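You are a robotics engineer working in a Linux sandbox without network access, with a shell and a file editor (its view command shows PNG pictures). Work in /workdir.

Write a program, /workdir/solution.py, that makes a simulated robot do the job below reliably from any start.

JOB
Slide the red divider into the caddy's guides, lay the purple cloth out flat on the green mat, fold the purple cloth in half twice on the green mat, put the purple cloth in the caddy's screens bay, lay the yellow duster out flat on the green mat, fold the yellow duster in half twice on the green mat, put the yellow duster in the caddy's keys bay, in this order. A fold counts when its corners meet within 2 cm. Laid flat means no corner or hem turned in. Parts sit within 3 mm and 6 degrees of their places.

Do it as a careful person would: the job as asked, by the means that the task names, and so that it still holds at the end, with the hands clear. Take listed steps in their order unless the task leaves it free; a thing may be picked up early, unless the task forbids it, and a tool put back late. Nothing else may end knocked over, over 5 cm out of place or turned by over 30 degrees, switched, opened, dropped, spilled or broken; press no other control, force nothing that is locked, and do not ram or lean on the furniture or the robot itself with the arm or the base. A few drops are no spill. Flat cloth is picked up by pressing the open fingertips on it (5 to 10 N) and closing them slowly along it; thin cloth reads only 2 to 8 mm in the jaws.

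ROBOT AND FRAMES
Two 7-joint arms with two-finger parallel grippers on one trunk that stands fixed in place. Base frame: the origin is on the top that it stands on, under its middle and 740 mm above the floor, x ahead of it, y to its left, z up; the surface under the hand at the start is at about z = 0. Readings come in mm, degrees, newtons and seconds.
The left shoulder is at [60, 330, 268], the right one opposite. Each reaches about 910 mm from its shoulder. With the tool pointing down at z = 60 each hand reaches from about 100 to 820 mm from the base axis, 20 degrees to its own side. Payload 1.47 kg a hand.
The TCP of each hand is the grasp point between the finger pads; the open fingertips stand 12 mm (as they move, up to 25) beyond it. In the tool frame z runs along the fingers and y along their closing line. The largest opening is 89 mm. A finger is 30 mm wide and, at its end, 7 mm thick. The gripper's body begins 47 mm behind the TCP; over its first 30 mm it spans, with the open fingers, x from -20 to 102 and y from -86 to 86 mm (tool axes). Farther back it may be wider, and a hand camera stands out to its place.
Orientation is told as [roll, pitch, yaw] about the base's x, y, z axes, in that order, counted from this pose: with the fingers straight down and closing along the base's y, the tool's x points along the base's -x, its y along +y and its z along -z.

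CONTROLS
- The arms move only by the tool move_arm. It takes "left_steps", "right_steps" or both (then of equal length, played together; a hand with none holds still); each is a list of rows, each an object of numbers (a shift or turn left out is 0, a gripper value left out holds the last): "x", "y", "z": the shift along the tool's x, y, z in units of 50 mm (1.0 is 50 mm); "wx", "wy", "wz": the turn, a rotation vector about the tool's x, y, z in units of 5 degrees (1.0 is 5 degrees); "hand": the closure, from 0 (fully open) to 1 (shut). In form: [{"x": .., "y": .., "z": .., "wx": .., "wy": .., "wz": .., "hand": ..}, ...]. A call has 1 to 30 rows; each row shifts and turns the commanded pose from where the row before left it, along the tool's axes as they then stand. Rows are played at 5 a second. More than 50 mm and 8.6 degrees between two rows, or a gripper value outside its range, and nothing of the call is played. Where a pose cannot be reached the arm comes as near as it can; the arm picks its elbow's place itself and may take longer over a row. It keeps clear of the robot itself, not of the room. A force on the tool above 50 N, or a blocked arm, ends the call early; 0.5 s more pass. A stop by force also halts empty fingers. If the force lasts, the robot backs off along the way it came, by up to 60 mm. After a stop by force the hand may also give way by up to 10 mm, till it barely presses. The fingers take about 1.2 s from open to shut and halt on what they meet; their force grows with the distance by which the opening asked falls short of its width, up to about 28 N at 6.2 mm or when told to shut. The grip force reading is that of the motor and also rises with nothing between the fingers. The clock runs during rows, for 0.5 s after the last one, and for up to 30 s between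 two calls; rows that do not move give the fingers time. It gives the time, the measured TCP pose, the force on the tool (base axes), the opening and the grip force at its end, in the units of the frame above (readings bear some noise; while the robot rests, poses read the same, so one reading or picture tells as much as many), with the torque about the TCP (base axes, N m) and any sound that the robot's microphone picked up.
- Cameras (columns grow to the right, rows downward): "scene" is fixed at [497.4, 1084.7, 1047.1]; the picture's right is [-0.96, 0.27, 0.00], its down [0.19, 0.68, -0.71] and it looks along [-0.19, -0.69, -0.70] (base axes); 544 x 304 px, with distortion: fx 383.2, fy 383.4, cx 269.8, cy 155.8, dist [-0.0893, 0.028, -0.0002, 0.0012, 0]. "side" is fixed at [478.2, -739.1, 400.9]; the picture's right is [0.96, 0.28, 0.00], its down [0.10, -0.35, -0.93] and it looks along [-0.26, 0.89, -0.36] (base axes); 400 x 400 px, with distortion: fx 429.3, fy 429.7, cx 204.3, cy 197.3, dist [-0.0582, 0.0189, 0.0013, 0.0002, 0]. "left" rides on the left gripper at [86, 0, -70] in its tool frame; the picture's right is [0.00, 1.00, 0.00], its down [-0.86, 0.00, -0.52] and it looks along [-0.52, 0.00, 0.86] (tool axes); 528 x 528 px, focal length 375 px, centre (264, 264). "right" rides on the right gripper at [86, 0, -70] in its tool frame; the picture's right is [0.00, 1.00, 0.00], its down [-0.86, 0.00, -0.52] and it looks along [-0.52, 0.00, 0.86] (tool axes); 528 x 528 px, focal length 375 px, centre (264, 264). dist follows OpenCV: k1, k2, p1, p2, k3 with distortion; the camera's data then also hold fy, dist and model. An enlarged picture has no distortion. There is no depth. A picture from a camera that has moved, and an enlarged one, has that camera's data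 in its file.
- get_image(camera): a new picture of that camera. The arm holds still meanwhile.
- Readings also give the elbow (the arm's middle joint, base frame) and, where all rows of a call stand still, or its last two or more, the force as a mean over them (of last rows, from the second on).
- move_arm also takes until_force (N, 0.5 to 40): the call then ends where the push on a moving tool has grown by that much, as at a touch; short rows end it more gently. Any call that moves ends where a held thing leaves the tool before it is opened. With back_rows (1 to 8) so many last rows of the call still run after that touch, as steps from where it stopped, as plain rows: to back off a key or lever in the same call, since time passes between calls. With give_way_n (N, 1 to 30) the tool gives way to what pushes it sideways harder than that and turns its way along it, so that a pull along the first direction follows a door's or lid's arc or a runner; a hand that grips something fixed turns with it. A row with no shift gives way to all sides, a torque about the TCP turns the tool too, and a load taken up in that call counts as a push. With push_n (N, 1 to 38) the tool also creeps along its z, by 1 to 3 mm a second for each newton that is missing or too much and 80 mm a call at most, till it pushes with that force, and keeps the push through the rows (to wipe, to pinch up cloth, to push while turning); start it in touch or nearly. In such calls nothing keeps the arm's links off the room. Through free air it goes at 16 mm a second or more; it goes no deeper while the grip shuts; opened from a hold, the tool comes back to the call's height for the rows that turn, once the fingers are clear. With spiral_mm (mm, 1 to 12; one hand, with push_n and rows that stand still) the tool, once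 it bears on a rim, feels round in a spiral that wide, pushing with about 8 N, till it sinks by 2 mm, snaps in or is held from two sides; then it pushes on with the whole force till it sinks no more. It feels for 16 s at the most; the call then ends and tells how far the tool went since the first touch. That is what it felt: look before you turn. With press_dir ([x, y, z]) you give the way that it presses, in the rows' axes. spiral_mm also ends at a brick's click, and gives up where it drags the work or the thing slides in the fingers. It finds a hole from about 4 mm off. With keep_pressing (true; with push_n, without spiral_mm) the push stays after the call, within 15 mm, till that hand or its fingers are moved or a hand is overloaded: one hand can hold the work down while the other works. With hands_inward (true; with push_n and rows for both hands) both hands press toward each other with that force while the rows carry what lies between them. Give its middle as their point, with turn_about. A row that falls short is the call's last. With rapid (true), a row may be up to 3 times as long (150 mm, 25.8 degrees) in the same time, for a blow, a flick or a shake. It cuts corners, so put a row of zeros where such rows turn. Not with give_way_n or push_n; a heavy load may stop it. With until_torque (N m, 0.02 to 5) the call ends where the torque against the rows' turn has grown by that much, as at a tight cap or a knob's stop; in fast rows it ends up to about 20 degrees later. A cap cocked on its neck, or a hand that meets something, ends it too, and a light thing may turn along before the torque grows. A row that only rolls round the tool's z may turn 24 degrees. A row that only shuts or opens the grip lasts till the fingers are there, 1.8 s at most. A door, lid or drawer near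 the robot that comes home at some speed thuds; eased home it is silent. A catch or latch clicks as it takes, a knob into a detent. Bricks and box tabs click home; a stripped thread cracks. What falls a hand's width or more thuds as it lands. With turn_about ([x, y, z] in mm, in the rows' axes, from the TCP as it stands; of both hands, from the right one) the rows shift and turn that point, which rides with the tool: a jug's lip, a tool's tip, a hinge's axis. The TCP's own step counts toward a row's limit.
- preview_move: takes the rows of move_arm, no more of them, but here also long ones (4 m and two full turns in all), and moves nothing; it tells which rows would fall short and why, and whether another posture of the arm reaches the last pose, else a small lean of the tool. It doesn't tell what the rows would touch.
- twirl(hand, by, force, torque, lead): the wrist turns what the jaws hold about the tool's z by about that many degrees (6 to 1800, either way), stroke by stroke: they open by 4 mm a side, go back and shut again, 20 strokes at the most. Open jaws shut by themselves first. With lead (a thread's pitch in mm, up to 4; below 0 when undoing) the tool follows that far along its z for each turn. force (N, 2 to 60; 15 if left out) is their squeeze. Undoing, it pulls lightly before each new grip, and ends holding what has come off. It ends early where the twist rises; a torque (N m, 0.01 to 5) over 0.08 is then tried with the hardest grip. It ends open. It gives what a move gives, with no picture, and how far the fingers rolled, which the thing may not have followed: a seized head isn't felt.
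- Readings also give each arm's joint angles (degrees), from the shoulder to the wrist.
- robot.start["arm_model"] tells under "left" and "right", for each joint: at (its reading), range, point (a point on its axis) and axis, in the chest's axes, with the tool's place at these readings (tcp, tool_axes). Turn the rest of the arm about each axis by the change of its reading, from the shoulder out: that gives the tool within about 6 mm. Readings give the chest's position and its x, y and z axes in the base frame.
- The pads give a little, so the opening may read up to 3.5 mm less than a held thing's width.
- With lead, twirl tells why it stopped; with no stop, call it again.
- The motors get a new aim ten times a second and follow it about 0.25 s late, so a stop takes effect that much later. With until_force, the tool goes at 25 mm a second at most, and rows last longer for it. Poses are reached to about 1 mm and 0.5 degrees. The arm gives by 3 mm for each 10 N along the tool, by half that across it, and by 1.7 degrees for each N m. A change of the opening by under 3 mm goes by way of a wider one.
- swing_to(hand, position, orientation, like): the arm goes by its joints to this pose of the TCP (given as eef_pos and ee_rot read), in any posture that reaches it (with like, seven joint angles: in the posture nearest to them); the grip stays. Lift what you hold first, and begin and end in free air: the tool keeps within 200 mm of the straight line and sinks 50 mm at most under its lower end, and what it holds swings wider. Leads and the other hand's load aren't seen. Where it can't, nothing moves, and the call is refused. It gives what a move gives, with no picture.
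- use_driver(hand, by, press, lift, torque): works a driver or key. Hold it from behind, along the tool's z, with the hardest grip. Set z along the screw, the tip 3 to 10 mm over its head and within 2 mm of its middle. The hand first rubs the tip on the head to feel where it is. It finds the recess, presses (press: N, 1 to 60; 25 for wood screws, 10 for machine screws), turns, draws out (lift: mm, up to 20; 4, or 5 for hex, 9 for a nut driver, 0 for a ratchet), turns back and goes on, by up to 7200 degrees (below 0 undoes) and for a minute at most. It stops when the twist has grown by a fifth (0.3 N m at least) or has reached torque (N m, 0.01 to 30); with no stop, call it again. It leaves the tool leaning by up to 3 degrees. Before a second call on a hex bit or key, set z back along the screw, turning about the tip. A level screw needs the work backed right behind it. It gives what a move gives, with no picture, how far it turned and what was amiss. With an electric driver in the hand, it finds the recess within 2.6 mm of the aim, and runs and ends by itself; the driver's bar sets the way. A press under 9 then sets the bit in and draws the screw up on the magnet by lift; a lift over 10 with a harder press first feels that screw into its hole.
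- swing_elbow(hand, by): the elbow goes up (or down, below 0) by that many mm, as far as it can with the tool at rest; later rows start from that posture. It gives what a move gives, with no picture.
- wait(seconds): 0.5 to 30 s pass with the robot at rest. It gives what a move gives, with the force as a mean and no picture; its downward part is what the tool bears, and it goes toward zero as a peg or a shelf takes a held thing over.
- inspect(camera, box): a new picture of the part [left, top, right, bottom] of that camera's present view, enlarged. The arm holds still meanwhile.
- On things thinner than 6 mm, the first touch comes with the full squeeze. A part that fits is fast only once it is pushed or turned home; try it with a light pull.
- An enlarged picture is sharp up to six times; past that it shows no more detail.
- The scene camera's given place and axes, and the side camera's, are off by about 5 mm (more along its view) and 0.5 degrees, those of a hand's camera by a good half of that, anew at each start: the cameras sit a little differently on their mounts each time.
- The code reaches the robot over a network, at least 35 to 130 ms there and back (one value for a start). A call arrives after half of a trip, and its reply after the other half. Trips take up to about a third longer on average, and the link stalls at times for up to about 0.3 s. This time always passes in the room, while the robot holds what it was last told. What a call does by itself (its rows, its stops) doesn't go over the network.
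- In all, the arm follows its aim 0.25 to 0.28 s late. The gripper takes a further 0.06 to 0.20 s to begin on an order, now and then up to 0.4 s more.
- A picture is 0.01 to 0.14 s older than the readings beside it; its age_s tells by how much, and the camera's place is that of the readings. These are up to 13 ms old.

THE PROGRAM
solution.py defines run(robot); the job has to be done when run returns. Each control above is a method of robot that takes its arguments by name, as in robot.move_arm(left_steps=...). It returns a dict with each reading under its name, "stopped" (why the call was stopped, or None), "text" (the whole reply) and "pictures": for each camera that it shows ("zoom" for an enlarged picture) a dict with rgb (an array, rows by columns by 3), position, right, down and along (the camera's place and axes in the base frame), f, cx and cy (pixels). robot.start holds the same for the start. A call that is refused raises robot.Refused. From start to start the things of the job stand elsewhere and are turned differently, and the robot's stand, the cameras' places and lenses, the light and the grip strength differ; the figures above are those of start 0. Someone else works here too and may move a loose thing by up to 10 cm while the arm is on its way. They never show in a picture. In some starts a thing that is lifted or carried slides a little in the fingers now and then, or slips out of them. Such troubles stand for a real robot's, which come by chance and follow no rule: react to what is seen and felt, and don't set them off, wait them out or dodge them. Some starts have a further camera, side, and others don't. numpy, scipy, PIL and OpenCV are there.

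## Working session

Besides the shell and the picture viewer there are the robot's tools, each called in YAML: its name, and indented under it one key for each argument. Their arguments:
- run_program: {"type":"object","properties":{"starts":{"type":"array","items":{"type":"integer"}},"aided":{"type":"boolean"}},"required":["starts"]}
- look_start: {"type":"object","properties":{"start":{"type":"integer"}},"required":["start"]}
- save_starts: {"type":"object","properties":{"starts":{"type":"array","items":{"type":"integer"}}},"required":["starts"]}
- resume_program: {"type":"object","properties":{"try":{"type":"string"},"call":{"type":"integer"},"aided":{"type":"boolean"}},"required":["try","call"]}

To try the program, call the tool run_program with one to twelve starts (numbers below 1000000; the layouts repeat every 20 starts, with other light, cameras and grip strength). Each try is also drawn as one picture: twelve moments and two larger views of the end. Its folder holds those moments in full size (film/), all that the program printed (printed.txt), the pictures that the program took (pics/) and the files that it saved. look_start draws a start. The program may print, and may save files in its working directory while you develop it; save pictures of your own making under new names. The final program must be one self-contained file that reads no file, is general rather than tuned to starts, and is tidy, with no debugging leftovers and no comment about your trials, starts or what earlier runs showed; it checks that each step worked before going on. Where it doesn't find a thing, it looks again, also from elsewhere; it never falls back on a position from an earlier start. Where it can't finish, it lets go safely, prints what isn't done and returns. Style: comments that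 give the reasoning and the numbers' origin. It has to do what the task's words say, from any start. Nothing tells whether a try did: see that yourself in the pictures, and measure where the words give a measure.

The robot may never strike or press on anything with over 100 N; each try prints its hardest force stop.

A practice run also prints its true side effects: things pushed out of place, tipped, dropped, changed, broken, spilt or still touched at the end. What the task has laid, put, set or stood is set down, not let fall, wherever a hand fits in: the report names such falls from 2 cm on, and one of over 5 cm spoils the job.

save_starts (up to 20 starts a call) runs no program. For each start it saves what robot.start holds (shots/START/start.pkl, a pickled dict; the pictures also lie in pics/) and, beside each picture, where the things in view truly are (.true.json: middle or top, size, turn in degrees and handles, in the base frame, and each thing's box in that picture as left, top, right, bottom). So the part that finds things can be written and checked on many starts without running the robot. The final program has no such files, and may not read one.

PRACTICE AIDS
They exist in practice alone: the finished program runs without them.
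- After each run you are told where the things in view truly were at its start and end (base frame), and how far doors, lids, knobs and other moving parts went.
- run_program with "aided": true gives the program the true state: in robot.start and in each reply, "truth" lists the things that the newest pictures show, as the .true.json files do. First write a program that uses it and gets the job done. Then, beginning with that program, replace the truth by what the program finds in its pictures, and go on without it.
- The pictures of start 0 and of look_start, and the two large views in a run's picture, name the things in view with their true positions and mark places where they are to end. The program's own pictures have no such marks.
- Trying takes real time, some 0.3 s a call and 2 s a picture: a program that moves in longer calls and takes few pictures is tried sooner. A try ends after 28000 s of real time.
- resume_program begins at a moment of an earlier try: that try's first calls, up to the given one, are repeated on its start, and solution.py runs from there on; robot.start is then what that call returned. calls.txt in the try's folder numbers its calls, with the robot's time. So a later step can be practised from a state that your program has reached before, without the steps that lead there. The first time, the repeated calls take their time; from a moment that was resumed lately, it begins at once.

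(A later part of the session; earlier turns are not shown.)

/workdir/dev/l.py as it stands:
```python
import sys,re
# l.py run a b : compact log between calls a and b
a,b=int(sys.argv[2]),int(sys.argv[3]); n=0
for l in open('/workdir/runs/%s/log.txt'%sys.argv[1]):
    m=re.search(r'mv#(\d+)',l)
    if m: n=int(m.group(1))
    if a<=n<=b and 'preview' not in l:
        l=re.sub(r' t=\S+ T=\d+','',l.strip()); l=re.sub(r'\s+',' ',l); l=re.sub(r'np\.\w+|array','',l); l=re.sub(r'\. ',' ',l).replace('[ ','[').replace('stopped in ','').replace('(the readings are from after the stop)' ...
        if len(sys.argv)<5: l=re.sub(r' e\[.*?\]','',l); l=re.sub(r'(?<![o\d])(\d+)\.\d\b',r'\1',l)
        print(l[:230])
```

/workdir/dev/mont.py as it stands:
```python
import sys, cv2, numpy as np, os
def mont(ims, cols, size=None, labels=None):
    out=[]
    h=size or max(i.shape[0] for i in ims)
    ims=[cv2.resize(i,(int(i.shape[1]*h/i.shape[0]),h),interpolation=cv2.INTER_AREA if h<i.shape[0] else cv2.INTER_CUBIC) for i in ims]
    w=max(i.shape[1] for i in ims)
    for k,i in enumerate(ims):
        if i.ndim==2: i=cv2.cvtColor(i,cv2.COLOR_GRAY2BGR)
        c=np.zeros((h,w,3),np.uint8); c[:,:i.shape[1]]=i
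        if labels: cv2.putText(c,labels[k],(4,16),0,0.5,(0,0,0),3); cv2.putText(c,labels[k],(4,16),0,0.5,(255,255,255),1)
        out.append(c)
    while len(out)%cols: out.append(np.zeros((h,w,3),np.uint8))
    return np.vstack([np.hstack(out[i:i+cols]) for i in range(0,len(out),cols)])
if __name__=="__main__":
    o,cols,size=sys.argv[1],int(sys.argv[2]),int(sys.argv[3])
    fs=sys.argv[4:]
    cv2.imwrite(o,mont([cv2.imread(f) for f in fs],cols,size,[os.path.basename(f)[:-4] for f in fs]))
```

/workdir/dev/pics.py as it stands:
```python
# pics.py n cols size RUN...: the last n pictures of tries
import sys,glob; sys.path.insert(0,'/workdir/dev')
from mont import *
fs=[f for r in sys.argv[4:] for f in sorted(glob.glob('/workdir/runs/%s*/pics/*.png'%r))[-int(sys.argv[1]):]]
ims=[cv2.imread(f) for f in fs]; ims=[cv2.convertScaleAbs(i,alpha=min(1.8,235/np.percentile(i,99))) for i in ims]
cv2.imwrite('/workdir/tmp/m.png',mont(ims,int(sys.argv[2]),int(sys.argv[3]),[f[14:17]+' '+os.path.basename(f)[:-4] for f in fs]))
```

```bash
cd /workdir; python3 dev/l.py 055_start8 0 20 | grep -v "mv#1[2-9]" | cut -c1-200; python3 dev/pics.py 4 4 380 055
```

```text
mv#3 1 l [460 275 31 -184 -0 -1] F[0 0 0] o2.1
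mv#4 11 l [461 294 28 -184 -0 -1] F[-0 -0 1 ] o40.2 {'push_n': 3}
mv#5 4 l [461 287 26 -184 -0 -1] F[0 1 1] o40.3 {'push_n': 3}
TRUTH k006 [[461, 46, 22], [473, 283, 3], [225, 310, 3], [223, 75, 3]] open 0.97 top 22
mv#7 4 l [460 278 25 -184 -0 -1] F[-1 0 2] o40.3 {'push_n': 3}
TRUTH k008 [[461, 46, 22], [473, 283, 3], [225, 310, 3], [223, 75, 3]] open 0.97 top 22
mv#9 4 l [460 270 25 -184 -0 -1] F[0 1 3] o40.8 {'push_n': 3}
TRUTH k010 [[461, 46, 22], [474, 281, 3], [226, 310, 3], [223, 75, 3]] open 0.96 top 22
mv#11 5 l [460 271 98 -184 -0 -1] F[0 0 -0] o39.9
TRUTH k015 [[472, 45, 9], [474, 282, 3], [226, 310, 3], [223, 75, 3]] open 0.97 top 19
SHAPE k015 cover 1.00 corners [[216, 56], [469, 45], [481, 298], [226, 311]] sides [252 252 254 255] missing [11 0 15 0] crooked [5 2 14 1]
END real 41
```

View /workdir/tmp/m.png

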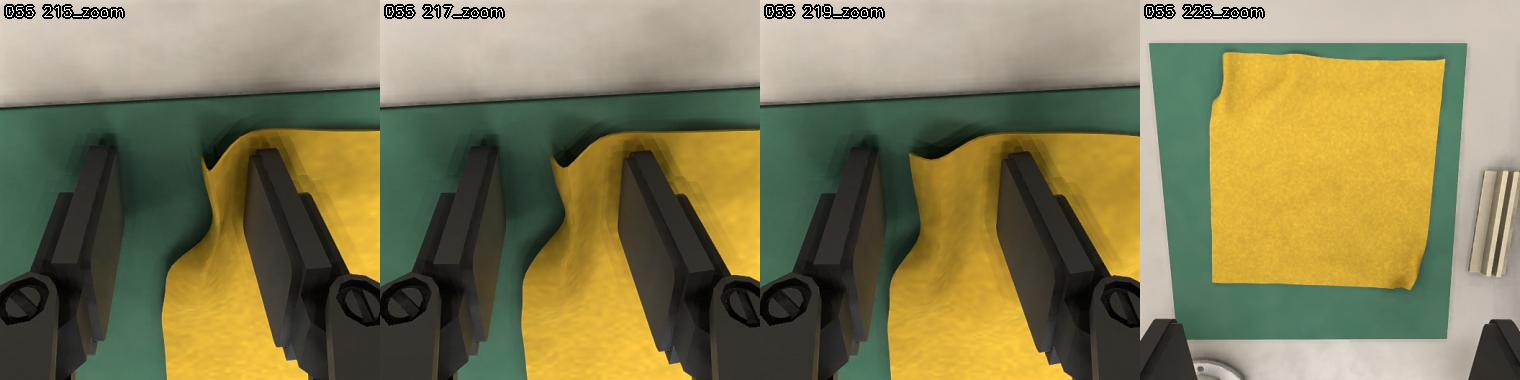

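```bash
cd /workdir && wc -l src/*.py && cat src/p6.py
```

```text
  111 src/p0.py
  126 src/p1.py
  148 src/p2.py
   84 src/p3.py
  111 src/p4.py
  264 src/p5.py
  475 src/p6.py
   17 src/p7.py
 1336 total
# ------------------------------------------------------------------- a cloth

OPT = dict(lean=35.0, bite=28.0, heap=26.0, bite1=26.0, bite2=35.0, bite4=23.0, inset0=12, turn=105, omega=1, pin=40, ogap=30, lay1=15, slide=1.3, tilt=2.0, force=10, force2=10, iron_tilt=1.5, iron_n=5, irons=(0.25, 0.06, 0.44), flap=27, past=12, inset1=22, taut=1, flip=0, smfirst=1, grip2=48, lead=4, lead4=2, irons2=(0.5, 0.12, 0.88), lean2=35, arc=(0.37, 0.24, 0), arc2=(0.46, 0.34, 0), tries=7, again=1, peek=1)  # DEV


def fingertips(xy, z, yaw, lean=UPRIGHT, gap=None, rows=1):
    """The waypoint that puts the fingertips, not the TCP, at a place."""
    return Way(at(xy, z) - tool_axes(yaw, lean)[:, 2] * FINGERTIP, yaw, lean, gap, None, rows)


def jaws_along(direction, near):
    """The yaw, near another, at which the fingers close along a direction."""
    return nearest(heading(direction) + 90, near, 180)


def clearance(grips):
    """The room between the two hands; grips maps each to (spot, yaw).  Seen from above, a hand
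    lies within 55 mm of its axis, its two knuckles and a point toward its camera."""
    cores = [spot + np.array([[0, 0], [0, 31], [0, -31], [-72, 0]]) @ [toward(yaw), toward(yaw + 90)]
             for spot, yaw in grips.values()]
    return cKDTree(cores[0]).query(cores[1])[0].min() - 2 * 55


def within_travel(hand, spot, yaw):
    return np.clip(yaw, easy_yaw(hand, spot) - 166, easy_yaw(hand, spot) + 166)


class Cloth:
    """Spreads, folds and stows one cloth."""

    INSET = 22  # from a corner to the middle of a finger, which is 30 mm wide
    # Laying hanging cloth down: (distance before the end, height) as shares of its
    # length.  The hands run ahead of the slack, so the cloth is always drawn straight.
    LAYING = ((1.12, 1.04), (0.92, 0.84), (0.68, 0.65), (0.4, 0.39), (0.16, 0.13), (0.0, 0.0))
    # Drawing the packet over the rim: (distance past the bay's middle, height) of the fingertips.
    STOWING = ((-112, 130), (-60, 95), (-20, 60), (14, 42), (38, 14))

    def __init__(self, bench, colour, name):
        self.bench, self.arms, self.eyes = bench, bench.arms, bench.eyes
        self.colour, self.name = colour, name
        self.ahead, self.left = bench.mat.axes
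        self.home = bench.mat.middle + 31 * self.ahead - 24 * self.left
        self.apart = {hand: heading(self.ahead) - 180 + 90 * SIDE[hand] for hand in HANDS}  # yaws with the cameras outward
        self.bite = {}
        self.outward = {}  # toward the hem that a hand holds, as an angle from its yaw
        self.last_seen = None

    # Seeing

    def shape_in(self, picture, layers=1):
        z = MAT_TOP + 1 + CLOTH_LAYER * layers
        blobs = picture.blobs(self.colour, z, 4000)
        return Shape(picture, blobs[0], z) if blobs else None

    def find(self, spot, layers=1):
        """The cloth's shape from straight above, wherever it lies."""
        def from_above(spot):
            hand = self.bench.hand_for(spot)
            self.eyes.go_to(hand, at(spot, 430), nearest(self.bench.mat.angle, easy_yaw(hand, spot), 90))
            return self.shape_in(self.eyes.snap(hand, at(spot, 0), 440 if layers < 4 else 260), layers)

        for place in self.bench.sightings(self.colour, 4000, spot):
            for _ in range(3):
                shape = from_above(place)
                if shape is None:
                    break
                if shape.whole and length(shape.middle - place) < 80:
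                    tlog(self.colour)  # DEV
                    log("SHAPE k%03d cover" % CALLS[0], shape.cover, "corners", shape.corners.round().astype(int).tolist(), "sides", shape.sides(), "missing", shape.missing(), "crooked", shape.crooked())  # DEV
                    self.last_seen = shape.middle
                    return shape
                place = shape.middle
        raise Unfinished(f"the {self.name} is not to be seen")

    # Working with the fingertips

    def approach(self, hand, spot, yaw, lean, gap):
        """The way to a spot on the table, ending just over it."""
        height = max(self.arms.place(hand)[2] - FINGERTIP, 75)
        return [Way(z=height + FINGERTIP), fingertips(spot, min(height, 110), yaw, lean, gap),
                fingertips(spot, 18, yaw, lean, gap, 3)]

    def stroke(self, strokes, forces, lead=0.0):
        """Press the fingertips on the cloth and take their gap through some stages, each with its
        force.  strokes maps a hand to (pin, outward, yaw, tilt, gaps): the inner finger stays at
        pin and holds the cloth, the outer one moves.  tilt lowers the outer finger by that angle."""
        arms = self.arms
        if not arms.go({hand: self.approach(hand, pin + out * gaps[0] / 2, yaw, out * tilt, gaps[0])
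                        for hand, (pin, out, yaw, tilt, gaps) in strokes.items()}, rest=1):
            return False
        arms.go({hand: fingertips(pin + out * gaps[0] / 2, 7, yaw, out * tilt, rows=3)
                 for hand, (pin, out, yaw, tilt, gaps) in strokes.items()})
        for stage, force in enumerate(forces):
            paths = {}
            for hand, (_, out, _, _, gaps) in strokes.items():
                first, last = gaps[stage:stage + 2]
                start = arms.place(hand)[:2] - out * lead * (stage == 0)
                # Steps of under 3 mm would make the fingers open first.
                paths[hand] = [Way(rows=1 if stage else 6)] + [
                    Way(start + out * (gap - first) / 2, gap=gap)
                    for gap in np.linspace(first, last, int(abs(last - first) / 4) + 1)[1:]]
            arms.go(paths, push_n=force)
        return True

    def holds(self, *hands):
        """One layer reads 1.2 mm or more, empty jaws 0.5 mm or less, the caddy's wall over 12."""
        return all(0.7 < self.arms.gap(hand) < 12 for hand in hands)

    def take(self, grips, bite, force, lead=0.0, tilt=2.0):
        """Pinch up hems; grips maps a hand to (edge, yaw).  The outer finger rides on the
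        mat and pushes the edge, with all its layers, into a loop between the pads."""
        arms = self.arms
        # Cloth that lies crosswise props the jaws open, and then they hold the outer layer alone.
        for depth, thickest in ((bite, 6), (bite + 8, 6), (bite + 3, 12)):
            if not self.stroke({hand: (edge.place + edge.inward * depth, -edge.inward, yaw, tilt, (depth + 8, depth / 2, 0))
                                for hand, (edge, yaw) in grips.items()}, (force, 6), lead):
                break
            arms.go({hand: Way(arms.place(hand) + at(2 * edge.inward, 12), gap=0) for hand, (edge, _) in grips.items()}, step=7, rest=1)
            for hand, (edge, yaw) in grips.items():
                self.bite[hand], self.outward[hand] = depth, heading(-edge.inward) - yaw
            log("TAKE", depth, {h: arms.gap(h) for h in grips})  # DEV
            grips = {hand: grip for hand, grip in grips.items() if not self.holds(hand) or arms.gap(hand) > thickest}
            if not grips:
                return True
            self.let_go(*grips)
        return False

    def let_go(self, *hands):
        """Open a little and draw the fingers off along their own length."""
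        arms = self.arms
        paths = {}
        for hand in hands:
            back = arms.place(hand) - 45 * tool_axes(arms.yaw(hand), arms.aim[hand][4:])[:, 2]
            paths[hand] = [Way(gap=arms.gap(hand) + 12), Way(back, rows=3), Way(z=max(back[2], 110))]
        arms.go(paths)

    def unpinch(self, *hands):
        """Open with the fingertips pressed on the cloth, which draws the pinched ridge flat again."""
        arms = self.arms
        arms.go({hand: [Way(rows=6)] + [Way(arms.place(hand)[:2] + toward(arms.yaw(hand) + self.outward[hand]) * gap / 2, gap=gap)
                                        for gap in range(7, 44, 4)] for hand in hands}, push_n=6)
        arms.go({hand: Way(z=110, gap=43) for hand in hands}, step=25)

    def iron(self, grips, reach=57):
        """Stroke the cloth outward to where its edge is to be, so that what has curled over lies flat again."""
        log("IRON")  # DEV
        self.stroke({hand: (edge.place + edge.inward * reach, -edge.inward, yaw, -OPT["iron_tilt"], (4, reach))
                     for hand, (edge, yaw) in grips.items()}, [OPT["iron_n"]])
        self.arms.go({hand: Way(z=100) for hand in grips})

    # Spreading

    def lay(self, ends, yaws, way, drop, lean=0.0, step=30):
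        """Lay hanging cloth down along a direction, so that the fingertips come to these ends."""
        self.lower({hand: [fingertips(spot, MAT_TOP + 9 + drop * z, within_travel(hand, spot, yaws[hand]),
                                      self.ahead * np.interp(e, (0, 0.92), (lean, 12 * max(0, way @ self.ahead))))
                           for e, z in self.LAYING for spot in [end - drop * e * way]] for hand, end in ends.items()}, step)
        return self.holds(*ends)

    def stretch(self, over, across, yaws):
        """Lift the cloth with both hands over a spot and pull it taut along a direction.  Returns their distance."""
        arms = self.arms
        places = [arms.place(hand)[:2] for hand in HANDS]
        middle, slack = np.mean(places, 0), length(places[0] - places[1]) - 3
        swing = nearest(heading(places[0] - places[1]) - heading(across), 0)
        arms.go({hand: [Way(at(middle + (over - middle) * f + SIDE[hand] * slack / 2 * toward(heading(across) + swing * (1 - f)),
                               100 + 220 * min(1, 1.5 * f)), np.interp(f, (0, 1), (arms.yaw(hand), yaws[hand])), UPRIGHT)
                        for f in np.linspace(0, 1, 5)] for hand in HANDS}, step=40, rest=1)
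        return self.tauten()

    def tauten(self):
        """Move the hands apart until the cloth between them pulls.  Returns their distance, less the overrun."""
        arms = self.arms
        middle = (arms.place("left") + arms.place("right")) / 2
        if self.holds(*HANDS):
            arms.go({hand: Way(middle + 170 * unit(arms.place(hand) - middle)) for hand in HANDS}, step=3, until_force=2)
        log("SPAN", length(arms.place("left") - arms.place("right")) - 5, arms.gap("left"), arms.gap("right"))  # DEV
        return min(length(arms.place("left") - arms.place("right")) - 5, 310)

    def draw_out(self, hand, yaw):
        """Let the cloth hang free from one hand and draw it across the mat, to the near left."""
        way = toward(heading(self.left) + 35)
        end = self.home + 45 * self.left + 150 * way
        start = end - 380 * way
        self.arms.go({hand: [Way(z=100), Way(at((self.arms.place(hand)[:2] + self.home) / 2, 380)),
                             Way(at(start, 420), within_travel(hand, start, yaw), UPRIGHT)]}, step=35, rest=4)
        return self.holds(hand) and self.lay({hand: end}, {hand: yaw}, 1.1 * way, 310)

    def corner_grip(self, hand, shape, tip, inset, liking=None):
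        """The grip (hem, yaw, room behind the hem) at a tip, or None.  The camera is to stand off beyond the tip:
        then the hem runs toward the other hand without a twist when the cloth is stretched."""
        grips = []
        for way in (1, -1):
            hem = shape.hem(tip, way, inset)
            straight = wanted = nearest(heading(hem.inward) - 90 * way, liking or easy_yaw(hand, hem.place))
            if liking and abs(wanted - liking) > 110:
                wanted = nearest(wanted, liking, 180)
            yaw = within_travel(hand, hem.place, wanted)
            hands = {hand: (hem.place + 30 * hem.inward, yaw), None: (self.arms.place(OTHER[hand])[:2], self.arms.yaw(OTHER[hand]))}
            if clearance(hands) > 15 and self.bench.free(hem.place) and self.bench.reaches(hand, hem.place):
                cost = abs(straight - (liking or straight)) / 3 + abs(yaw - wanted) - min(shape.straight(tip, way), 48)
                grips.append((cost, hem, yaw, min(shape.straight(tip, -way), shape.straight(tip, way) + 10)))
        return min(grips, key=lambda grip: grip[0])[1:] if grips else None

    def take_corner(self, hand, hem, yaw, room, stage):
        """A hem that was pushed into a loop tends to stay turned under, so where there is room both fingertips go on the cloth."""
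        log("NOTE r%d" % room)  # DEV
        if room >= 48 and OPT["omega"] & stage:
            log("NOTE O")  # DEV
            return self.take({hand: (hem._replace(place=hem.place + (OPT["pin"] - OPT["ogap"] + 8) * hem.inward), yaw)}, OPT["ogap"] - 8, 8, tilt=0.0)
        return self.take({hand: (hem, yaw)}, OPT["heap"], OPT["force"])

    def trailing(self, way):
        """The shape of the cloth that the left hand holds, and the two tips that lie farthest that way."""
        shape = self.shape_in(self.eyes.look("right", at(self.home + 70 * unit(self.ahead - self.left), 400)))
        tlog(self.colour); log("SHAPE k%03d" % CALLS[0])  # DEV
        return shape, sorted(shape.tips() if shape else [], key=lambda tip: -shape.point(tip) @ way)[:2]

    def take_trailing(self, way, stage):
        shape, tips = self.trailing(way)
        for tip in tips:
            liking = nearest(heading(self.arms.place("left")[:2] - shape.point(tip)), self.apart["right"])
            grip = self.corner_grip("right", shape, tip, OPT["inset0"], liking)
            log("TRAIL", grip)  # DEV
            if grip:
                return self.take_corner("right", *grip, stage)
        return False

    def part_layers(self):
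        """Stroke the upper layer back from the farthest tip, so that the lower one can be taken alone."""
        shape, tips = self.trailing(self.ahead)
        for tip in tips[:1]:
            log("NOTE part")  # DEV
            self.stroke({"right": (shape.point(tip), -self.ahead, self.apart["right"], 1.5, (50, 86))}, [4])
            self.arms.go({"right": Way(self.arms.place("right")[:2] - 25 * self.ahead)}, step=5, push_n=4)
            self.arms.go({"right": Way(z=100)})

    def unfurl(self, shape, skip):
        """Open the cloth.  When it is drawn along by one corner, the opposite one trails last; drawn
        by these two, a third one does.  Held by the first and the third, it hangs open."""
        hand = self.bench.hand_for(shape.middle)
        tips = sorted(shape.tips(), key=shape.cornerlike, reverse=True)
        grips = [grip for tip in tips for grip in [self.corner_grip(hand, shape, tip, OPT["inset0"])] if grip]
        if grips:
            hem, yaw, room = grips[skip % len(grips)]
        else:
            hem, room = self.bench.free_spot(shape), 0
            yaw = jaws_along(hem.inward, easy_yaw(hand, hem.place))
        log("DRAG", hem, yaw)  # DEV
        if not (self.take_corner(hand, hem, yaw, room, 1) and self.draw_out(hand, self.apart[hand])
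                and hand == "left" and self.take_trailing(0.5 * self.ahead - self.left, 2)):
            return
        span = self.stretch(self.home + 40 * self.ahead, self.left, self.apart)
        if span > CLOTH_SIDE:
            end = self.home - 60 * self.ahead + 22 * self.left
            if not self.lay({h: end + SIDE[h] * span / 2 * self.left for h in HANDS}, self.apart, -OPT["slide"] * self.ahead, 185):
                return
            self.unpinch("right")
            self.part_layers()
            if not self.take_trailing(self.ahead, 4):
                return
            span = self.stretch(self.home, self.left, self.apart)
        # The left hand holds the upper layer's hem; turning it outward, as far as there is room, swings that layer open.
        yaws = dict(self.apart, left=self.apart["left"] - np.interp(span, (130, 165), (0, OPT["turn"])))
        span = self.stretch(self.home, self.left, yaws)
        end = self.home + 100 * self.ahead
        if self.lay({h: end + SIDE[h] * span / 2 * self.left for h in HANDS}, yaws, self.ahead, 235):
            for hand in HANDS * OPT["peek"]: self.eyes.snap(hand, self.arms.place(hand) - (0, 0, 20), 150); log("HELD k%03d" % CALLS[0])  # DEV
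            self.unpinch(*HANDS)

    def side_plans(self, shape):
        """Grips of both hands at the ends of a bare side, their yaws once it runs across and how
        far they are off its middle; the best come first."""
        plans = []
        for (flaw, first, last), inward in itertools.product(shape.bare_sides(), (None, *HANDS)):
            ends = {"left": (first, 1), "right": (last, -1)}
            normal = unit(perp(shape.point(last) - shape.point(first)))
            swing = nearest(heading(normal) - heading(self.ahead), 0)
            insets = {hand: next((inset for inset in range(self.INSET, 60, 6) if self.bench.reaches(hand, shape.hem(*end, inset).place + 10 * normal)), 60)
                      for hand, end in ends.items()}
            # The cameras are best turned away from each other, but the wrists' travel may forbid it.
            yaws = {hand: yaw - 180 * SIDE[hand] * (hand == inward) for hand, yaw in self.apart.items()}
            grips = {hand: (Edge(shape.hem(*end, insets[hand]).place, normal), yaws[hand] + swing) for hand, end in ends.items()}
            if (abs(swing) < 105 and clearance({hand: (hem.place, yaw) for hand, (hem, yaw) in grips.items()}) > 14
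                    and all(yaw == within_travel(hand, hem.place, yaw) and self.bench.free(hem.place) for hand, (hem, yaw) in grips.items())):
                cost = flaw + abs(swing + 20) / 8 + 4 * bool(inward) + sum(insets.values()) / 2
                plans.append((cost, grips, yaws, (insets["right"] - insets["left"]) / 2))
        return [plan[1:] for plan in sorted(plans, key=lambda plan: plan[0])[:5]]

    def lay_by_side(self, shape):
        """Lift the cloth by a side, so that it hangs open, and lay it on the mat the other way up.
        False if no side can be taken."""
        for grips, yaws, aside in self.side_plans(shape):
            if self.arms.can({hand: self.approach(hand, hem.place + 10 * hem.inward, yaw, UPRIGHT, 36)
                              for hand, (hem, yaw) in grips.items()}):
                log("PLAN", {h: (g[0].place.round().tolist(), round(g[1])) for h, g in grips.items()}, aside)  # DEV
                if self.take(grips, OPT["bite"], OPT["force"]):
                    break
                self.let_go(*HANDS)
        else:
            return False
        span = self.stretch(self.home, self.left, yaws)
        far = self.home + CLOTH_SIDE / 2 * self.ahead
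        if self.lay({hand: far - OPT["flap"] * self.ahead + (aside + SIDE[hand] * span / 2) * self.left
                     for hand in HANDS}, yaws, self.ahead, CLOTH_SIDE - 20, OPT["lean"]):
            self.let_go(*HANDS)
            self.iron_hem(Edge(far, -self.ahead))
        return True

    def iron_hem(self, middle):
        """Iron a whole hem with both hands; a part that is left standing would pull the rest up again."""
        for first in OPT["irons"]:
            self.iron({hand: (middle._replace(place=middle.place + perp(middle.inward) * CLOTH_SIDE * (share - 0.5)),
                              jaws_along(middle.inward, self.apart[hand])) for hand, share in zip(HANDS, (first, first + 0.5))})

    def smooth(self, shape):
        """Iron the hems wherever they stay short of the full square."""
        square = Rect.around(shape.outline)
        corners = square._replace(size=np.maximum(square.size - 4, CLOTH_SIDE - 4)).corners
        edges = [Edge(a + (b - a) * share, unit(perp(b - a))) for a, b in zip(corners, np.roll(corners, -1, 0))
                 for share in np.linspace(0.06, 0.94, 7)]
        lacks = [length(shape.point(shape.index(edge.place)) - edge.place) for edge in edges]
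        log("LACKS", np.array(lacks).round())  # DEV
        for lack, edge in sorted(zip(lacks, edges), key=lambda pair: -pair[0])[:4]:
            if lack > 5:
                hand = self.bench.hand_for(edge.place + 20 * edge.inward)
                self.iron({hand: (edge, jaws_along(edge.inward, easy_yaw(hand, edge.place)))})

    def lower(self, paths, step=30):
        """Follow paths that end on the table.  If the cloth leaves one hand, which stops
        the move, the other still sets it down."""
        if not self.arms.go(paths, step=step):
            self.arms.go({hand: path[-1] for hand, path in paths.items()}, step=5, until_force=8)

    def flat(self, shape, tolerance):
        return (shape.sides().min() > CLOTH_SIDE - tolerance and shape.missing().max() < tolerance
                and shape.crooked().max() < 0.8 * tolerance and self.bench.mat.outside(shape.outline).max() < 1)

    def spread(self, spot):
        """Lay the cloth out flat on the mat.  A measure that has not helped gives way to a more thorough one."""
        smoothed = laid = unfurled = 0
        for attempt in range(OPT["tries"]):
            shape = self.find(spot)
            spot = self.home
            if self.flat(shape, 9 + 0.6 * max(0, attempt - 6)):
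                log("FLAT")  # DEV
                return shape
            if shape.cover > (0.9 if laid else 0.95) and not smoothed:
                log("NOTE sm")  # DEV
                self.smooth(shape)
                smoothed += 1
            elif shape.cover > 0.55 and laid < 4 and self.lay_by_side(shape):
                smoothed, laid = 0, laid + 1
            else:
                self.unfurl(shape, unfurled // 2)
                smoothed, laid, unfurled = 0, 0, unfurled + 1
            self.let_go(*HANDS)
        raise Unfinished(f"the {self.name} does not lie flat")

    # Folding

    def arc(self, start, end, yaws, leans, shares, heights):
        """Waypoints of a fold.  The arc stays inside the half circle round the crease, so that
        the half that is carried hangs slack and does not pull at the half that lies."""
        return [fingertips(start + (end - start) * f, MAT_TOP + 8 + 3 * f + length(end - start) * np.interp(abs(f - 0.5), (0, 0.25, 0.5), heights),
                           np.interp(f, (0, 1), yaws), leans[f > 0.5] * abs(2 * f - 1)) for f in shares]

    def neat(self, shape, size):
        """Whether the outline is a clean rectangle of that size.  A corner that misses its fellow by
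        2 cm makes it 2 cm longer along the crease or 1 cm wider across it, or leaves a hem crooked."""
        excess = np.sort(shape.sides()) - np.repeat(size, 2)
        log("NEAT", excess, shape.missing().max(), shape.crooked().max())  # DEV
        return (-12 < excess.min() and np.all(excess < np.repeat(size, 2) * 0.025 + 5.5)
                and shape.missing().max() < 12 and shape.crooked().max() < 7)

    def first_fold(self, shape):
        """Both hands pinch up the middle line until the halves hang together, and lay them
        down ahead.  No hem is touched, so none curls.  Returns the strip, or None."""
        sides = {hand: shape.side_edge(shape.side_toward(SIDE[hand] * self.left)) for hand in HANDS}
        grips = {hand: (Edge(side.place + OPT["inset1"] * side.inward, np.zeros(2)), jaws_along(perp(side.inward), self.apart[hand]))
                 for hand, side in sides.items()}
        end = self.bench.mat.middle + 120 * self.ahead
        if self.take(grips, 32, 8):
            self.arms.go({hand: Way(z=CLOTH_SIDE / 2 + FINGERTIP + 20) for hand in HANDS}, step=15, rest=1)
            span = self.tauten()
            ends = {hand: end + SIDE[hand] * span / 2 * self.left for hand in HANDS}
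            # The halves would shift on each other if they met the mat while they swing.
            self.arms.go({hand: Way(ends[hand] - 155 * self.ahead, self.apart[hand]) for hand in HANDS}, step=10, rest=8)
            tlog(self.colour)  # DEV
            self.lay(ends, self.apart, 1.3 * self.ahead, CLOTH_SIDE / 2 - 20, OPT["lean"], OPT["lay1"])
        self.let_go(*HANDS)
        strip = self.find(end - 45 * self.ahead, 2)
        log("FOLD1")  # DEV
        return strip if self.neat(strip, (CLOTH_SIDE / 2, CLOTH_SIDE)) or OPT["again"] == 1 and strip.cover < 0.56 else None

    def second_fold(self, strip):
        """The left hand carries the strip's right end over to its left end.  Two hands have no room
        there; it holds near the middle, and the cloth is stiff enough for the corners to follow.
        Returns the packet, or None."""
        arms, hand = self.arms, "left"
        self.bench.park("right")
        end = strip.side_toward(-self.left)
        share = OPT["grip2"] / 126
        hem, goal = strip.side_edge(end, share), strip.side_edge(end + 2, 1 - share)
        yaw = jaws_along(hem.inward, easy_yaw(hand, strip.middle))
        if not self.take({hand: (hem, yaw)}, OPT["bite2"], OPT["force2"], OPT["lead"]):
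            return None
        if OPT["peek"]: self.eyes.snap(hand, arms.place(hand) - (0, 0, 20), 150); tlog(self.colour); log("JAWS k%03d" % CALLS[0])  # DEV
        self.lower({hand: self.arc(arms.place(hand)[:2], goal.place + goal.inward * (self.bite[hand] + 8),
                                   (yaw, jaws_along(goal.inward, yaw)), (np.zeros(2), -goal.inward * OPT["lean2"]), (0.25, 0.5, 0.75, 1), OPT["arc2"])}, 18)
        held = self.holds(hand)
        # It is set down short of its goal.  The end lacks twice what the new crease lies off the strip's middle.
        seen = held and self.shape_in(self.eyes.look("right", at(strip.middle, 360)), 4)
        if seen:
            beyond, aside = ((seen.outline - strip.corners.mean(0)) @ np.array([goal.inward, perp(goal.inward)]).T).T
            crease = beyond[(np.abs(aside) < 50) & (np.abs(beyond) < 30)]
            lack = 2 * np.median(crease) + OPT["past"] if len(crease) else 0
            tlog(self.colour); log("NOTE lack%.0f" % lack)  # DEV
            arms.go({hand: Way(arms.place(hand)[:2] - max(lack, 0) * goal.inward)}, step=4, rest=1)
            self.bench.park("right")
        self.let_go(hand)
        if held:
            if OPT["peek"]: self.find(strip.middle + CLOTH_SIDE / 4 * self.left, 4); log("PEEK2")  # DEV
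            for share in OPT["irons2"]:
                self.iron({hand: (strip.side_edge(end + 2, share), yaw)}, self.bite[hand] + 21)
        packet = self.find(strip.middle + CLOTH_SIDE / 4 * self.left, 4)
        log("FOLD2")  # DEV
        return packet if self.neat(packet, (CLOTH_SIDE / 2, CLOTH_SIDE / 2)) or OPT["again"] == 1 and packet.cover < 0.33 else None

    # Stowing

    def stow(self, packet, end):
        """Take the packet by its thick fold, where no layer can fall open, and draw it over the rim
        into the bay at that end of the caddy, which makes all its layers trail the same way."""
        arms, bench, hand = self.arms, self.bench, "right"
        bench.park("left")
        edge = packet.side_edge(packet.side_toward(-self.left))
        # From the outer end of the caddy the camera has the divider in view.
        yaw = nearest(jaws_along(edge.inward, heading(-end * bench.caddy.axes[0])), easy_yaw(hand, packet.middle))
        if not self.take({hand: (edge, yaw)}, OPT["bite4"], 10, OPT["lead4"]):
            return False
        start = arms.place(hand)[:2]
        arms.go({hand: [fingertips(start + edge.inward * s, z, yaw) for s, z in ((10, 50), (45, 95), (80, 170))]}, step=20)
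        for _ in range(3):
            bay = bench.bay(end)
            way = toward(nearest(bay.angle + 90, heading(-edge.inward), 180))
            yaw = jaws_along(way, yaw)
            arms.go({hand: fingertips(bay.middle - way * 115, 170, yaw)}, step=30, rest=2)
            if not bench.track_caddy():
                self.lower({hand: [fingertips(self.home + way * s, z, yaw) for s, z in self.STOWING]}, 12)
                self.let_go(hand)
                raise Unfinished("the caddy is not to be seen")
            tlog(self.colour); log("HANG")  # DEV
            if length(bench.bay(end).corners - bay.corners) < 16:
                break
        bay = bench.bay(end)
        if self.holds(hand):
            self.lower({hand: [fingertips(bay.middle + way * s, z, yaw) for s, z in self.STOWING]}, 12)
        self.let_go(hand)
        packet = self.find(bay.middle, 4)
        log("STOWED", bay.outside(packet.outline).max())  # DEV
        return OPT["again"] == 1 or bay.outside(packet.outline).max() < 0 and packet.sides().max() < CLOTH_SIDE / 2 + 16 and packet.cover > 0.21

    def put_away(self, end):
        """Spread, fold and stow the cloth; whatever goes wrong, it is spread anew."""
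        spot = self.bench.glimpse(self.colour, 4000, self.home)
        for _ in range(OPT["again"]):
            strip = self.first_fold(self.spread(spot))
            packet = strip and self.second_fold(strip)
            if packet and self.stow(packet, end):
                return
            spot = self.last_seen
            log("AGAIN")  # DEV
        raise Unfinished(f"the {self.name} does not stay folded")
```

```bash
cd /workdir && cat src/p0.py src/p7.py && cat dev/build.sh dev/q.py dev/b7.py dev/b5.py
```

```text
"""Fit the divider into the caddy, then spread, fold and stow both cloths.

Everything is found with the two hand cameras, which are first calibrated on
the edges of the mat.  Each step is checked by touch or by sight and is done
again if it has not worked.  Lengths are in mm, angles in degrees, forces in N.
"""
import itertools
from collections import namedtuple

import cv2
import numpy as np
from scipy.ndimage import gaussian_filter1d, maximum_filter1d
from scipy.optimize import least_squares
from scipy.spatial import cKDTree
from scipy.spatial.transform import Rotation

# The robot, from its description.
HANDS = ("left", "right")
OTHER = {"left": "right", "right": "left"}
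SIDE = {"left": 1.0, "right": -1.0}
SHOULDER = {hand: np.array([60.0, 330.0 * SIDE[hand]]) for hand in HANDS}
TOOL_DOWN = np.diag([-1.0, 1.0, -1.0])
CAMERA_IN_TOOL = np.array([86.0, 0.0, -70.0])
WIDE_OPEN = 89.0
FINGERTIP = 25.0  # beyond the TCP, with the fingers less than half open
NEAREST_REACH = 198.0  # nearer to the shoulder, an upright hand meets its own arm

# The things of the job, measured in hand camera pictures.
MAT_TOP = 2.0
CADDY_SIZE = np.array([360.0, 180.0])
CADDY_FLOOR, CADDY_RIM, GUIDE_TOP = 4.0, 45.0, 43.0
GUIDE_SPAN = 164.5  # between the middles of the two pairs of ribs
# The divider as two boxes (middle, size) about the middle of its lower edge.
DIVIDER_PLATE = np.array([[0, 0, 20.0], [171.0, 3.5, 40.0]])
DIVIDER_TAB = np.array([[0, 0, 49.0], [59.0, 11.5, 16.0]])
STAND_SIZE = np.array([120.0, 44.0])
CLOTH_SIDE = 252.0
CLOTH_LAYER = 1.5


class Unfinished(Exception):
    """A step cannot be completed; the message says why."""


# ------------------------------------------------------------------ geometry

def length(v):
    return float(np.linalg.norm(v))


def unit(v):
    return np.asarray(v, float) / (length(v) + 1e-12)


def heading(v):
    return float(np.degrees(np.arctan2(v[1], v[0])))


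def toward(angle):
    return np.array([np.cos(np.radians(angle)), np.sin(np.radians(angle))])


def perp(v):
    return np.array([-v[1], v[0]])


def at(xy, z):
    return np.array([xy[0], xy[1], z], float)


def nearest(angle, to, period=360.0):
    """The equivalent of an angle that lies nearest to another one."""
    return to + (angle - to + period / 2) % period - period / 2


def turned(vector):
    """The matrix of a rotation vector."""
    return Rotation.from_rotvec(vector, degrees=True).as_matrix()


def area(outline):
    return cv2.contourArea(outline.astype(np.float32))


class Rect(namedtuple("Rect", "middle angle size")):
    """A rectangle on the table; size[0] runs along angle."""

    @classmethod
    def around(cls, points):
        middle, size, angle = cv2.minAreaRect(np.asarray(points, np.float32))
        if size[0] < size[1]:
            size, angle = size[::-1], angle + 90
        return cls(np.array(middle), angle, np.array(size))

    @property
    def axes(self):
        return np.array([toward(self.angle), toward(self.angle + 90)])

    @property
    def corners(self):
        return self.middle + np.array([[1, 1], [-1, 1], [-1, -1], [1, -1]]) * self.size / 2 @ self.axes

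    def outside(self, points):
        """How far points lie outside the rectangle (negative: inside)."""
        return (np.abs((points - self.middle) @ self.axes.T) - self.size / 2).max(-1)


# The table in front of the robot, as far as the hands reach; things beyond it are not the job's.
WORKPLACE = Rect(np.array([370.0, 60.0]), 0.0, np.array([620.0, 1280.0]))



# -------------------------------------------------------------------- the job

def run(robot):
    bench = Bench(robot)
    steps = [("find the green mat", bench.find_mat),
             ("slide the red divider into the guides", lambda: Divider(bench).fit()),
             ("spread, fold and stow the purple cloth", lambda: Cloth(bench, "purple", "purple cloth").put_away(-1)),
             ("spread, fold and stow the yellow duster", lambda: Cloth(bench, "yellow", "yellow duster").put_away(1))]
    try:
        while steps:
            steps[0][1]()
            log("DONE", steps[0][0])  # DEV
            del steps[0]
    except (Unfinished, robot.Refused) as reason:
        print(f"Not done: {'; '.join(name for name, _ in steps)} ({reason})")
    bench.park(*HANDS)
#!/bin/bash
cd /workdir; cat src/p*.py dev/wrap.py dev/$1.py > solution.py; python3 -c "import ast;ast.parse(open('solution.py').read())"; date
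python3 dev/lint.py
def quick_bench(robot):
    B = Bench(robot); B.find_mat()
    B.caddy = Rect(np.array([330., -165]), 0., CADDY_SIZE); t = truth("divider stand")
    B.stand = Rect(np.array(t["centre"][:2]), t["yaw"], STAND_SIZE)
    return B
def nth():
    x = truth("divider stand")["centre"][0]
    return int(np.argmin(np.abs(np.array([303, 203, 270, 307, 227, 286, 260, 314, 296, 292]) - x)))
def tcloth(C): return truth(C.colour + (" cloth" if C.colour == "purple" else " duster"))
def dev_run(robot):
    n = layout(robot) % 12
    B = quick_bench(robot); B.track_caddy = lambda: B.eyes.snap("right")
    colour, end = ("yellow", 1) if n < 8 else ("purple", -1)
    o = dict(omega=(1, 3, 7, 1, 3, 7, 3, 7, 0, 0, 6, 6)[n], pin=(40, 40, 40, 37, 37, 37, 43, 43, 40, 40, 40, 37)[n], lead4=(2, 8)[n % 2])
    o["ogap"] = 2 * (o["pin"] - 25)
    OPT.update(o, tries=3); log("OPT", *o.values())
    Cloth(B, colour, colour).put_away(end); log("DONE")
def dev_run(robot):
    n = layout(robot)
    B = Bench(robot); B.find_mat(); Divider(B).fit()
    for j, (colour, end) in enumerate((("purple", -1), ("yellow", 1))):
        k = n + 5 * j
        o = dict(turn=((70, 90, 105), (85, 100, 115))[j][k % 3], heap=(26., 21.)[(k // 3) % 2], taut=k % 2, flip=int(j and k % 4 < 3))
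        OPT.update(o, tries=5); log("OPT", *o.values())
        Cloth(B, colour, colour).put_away(end); log("DONE")
```

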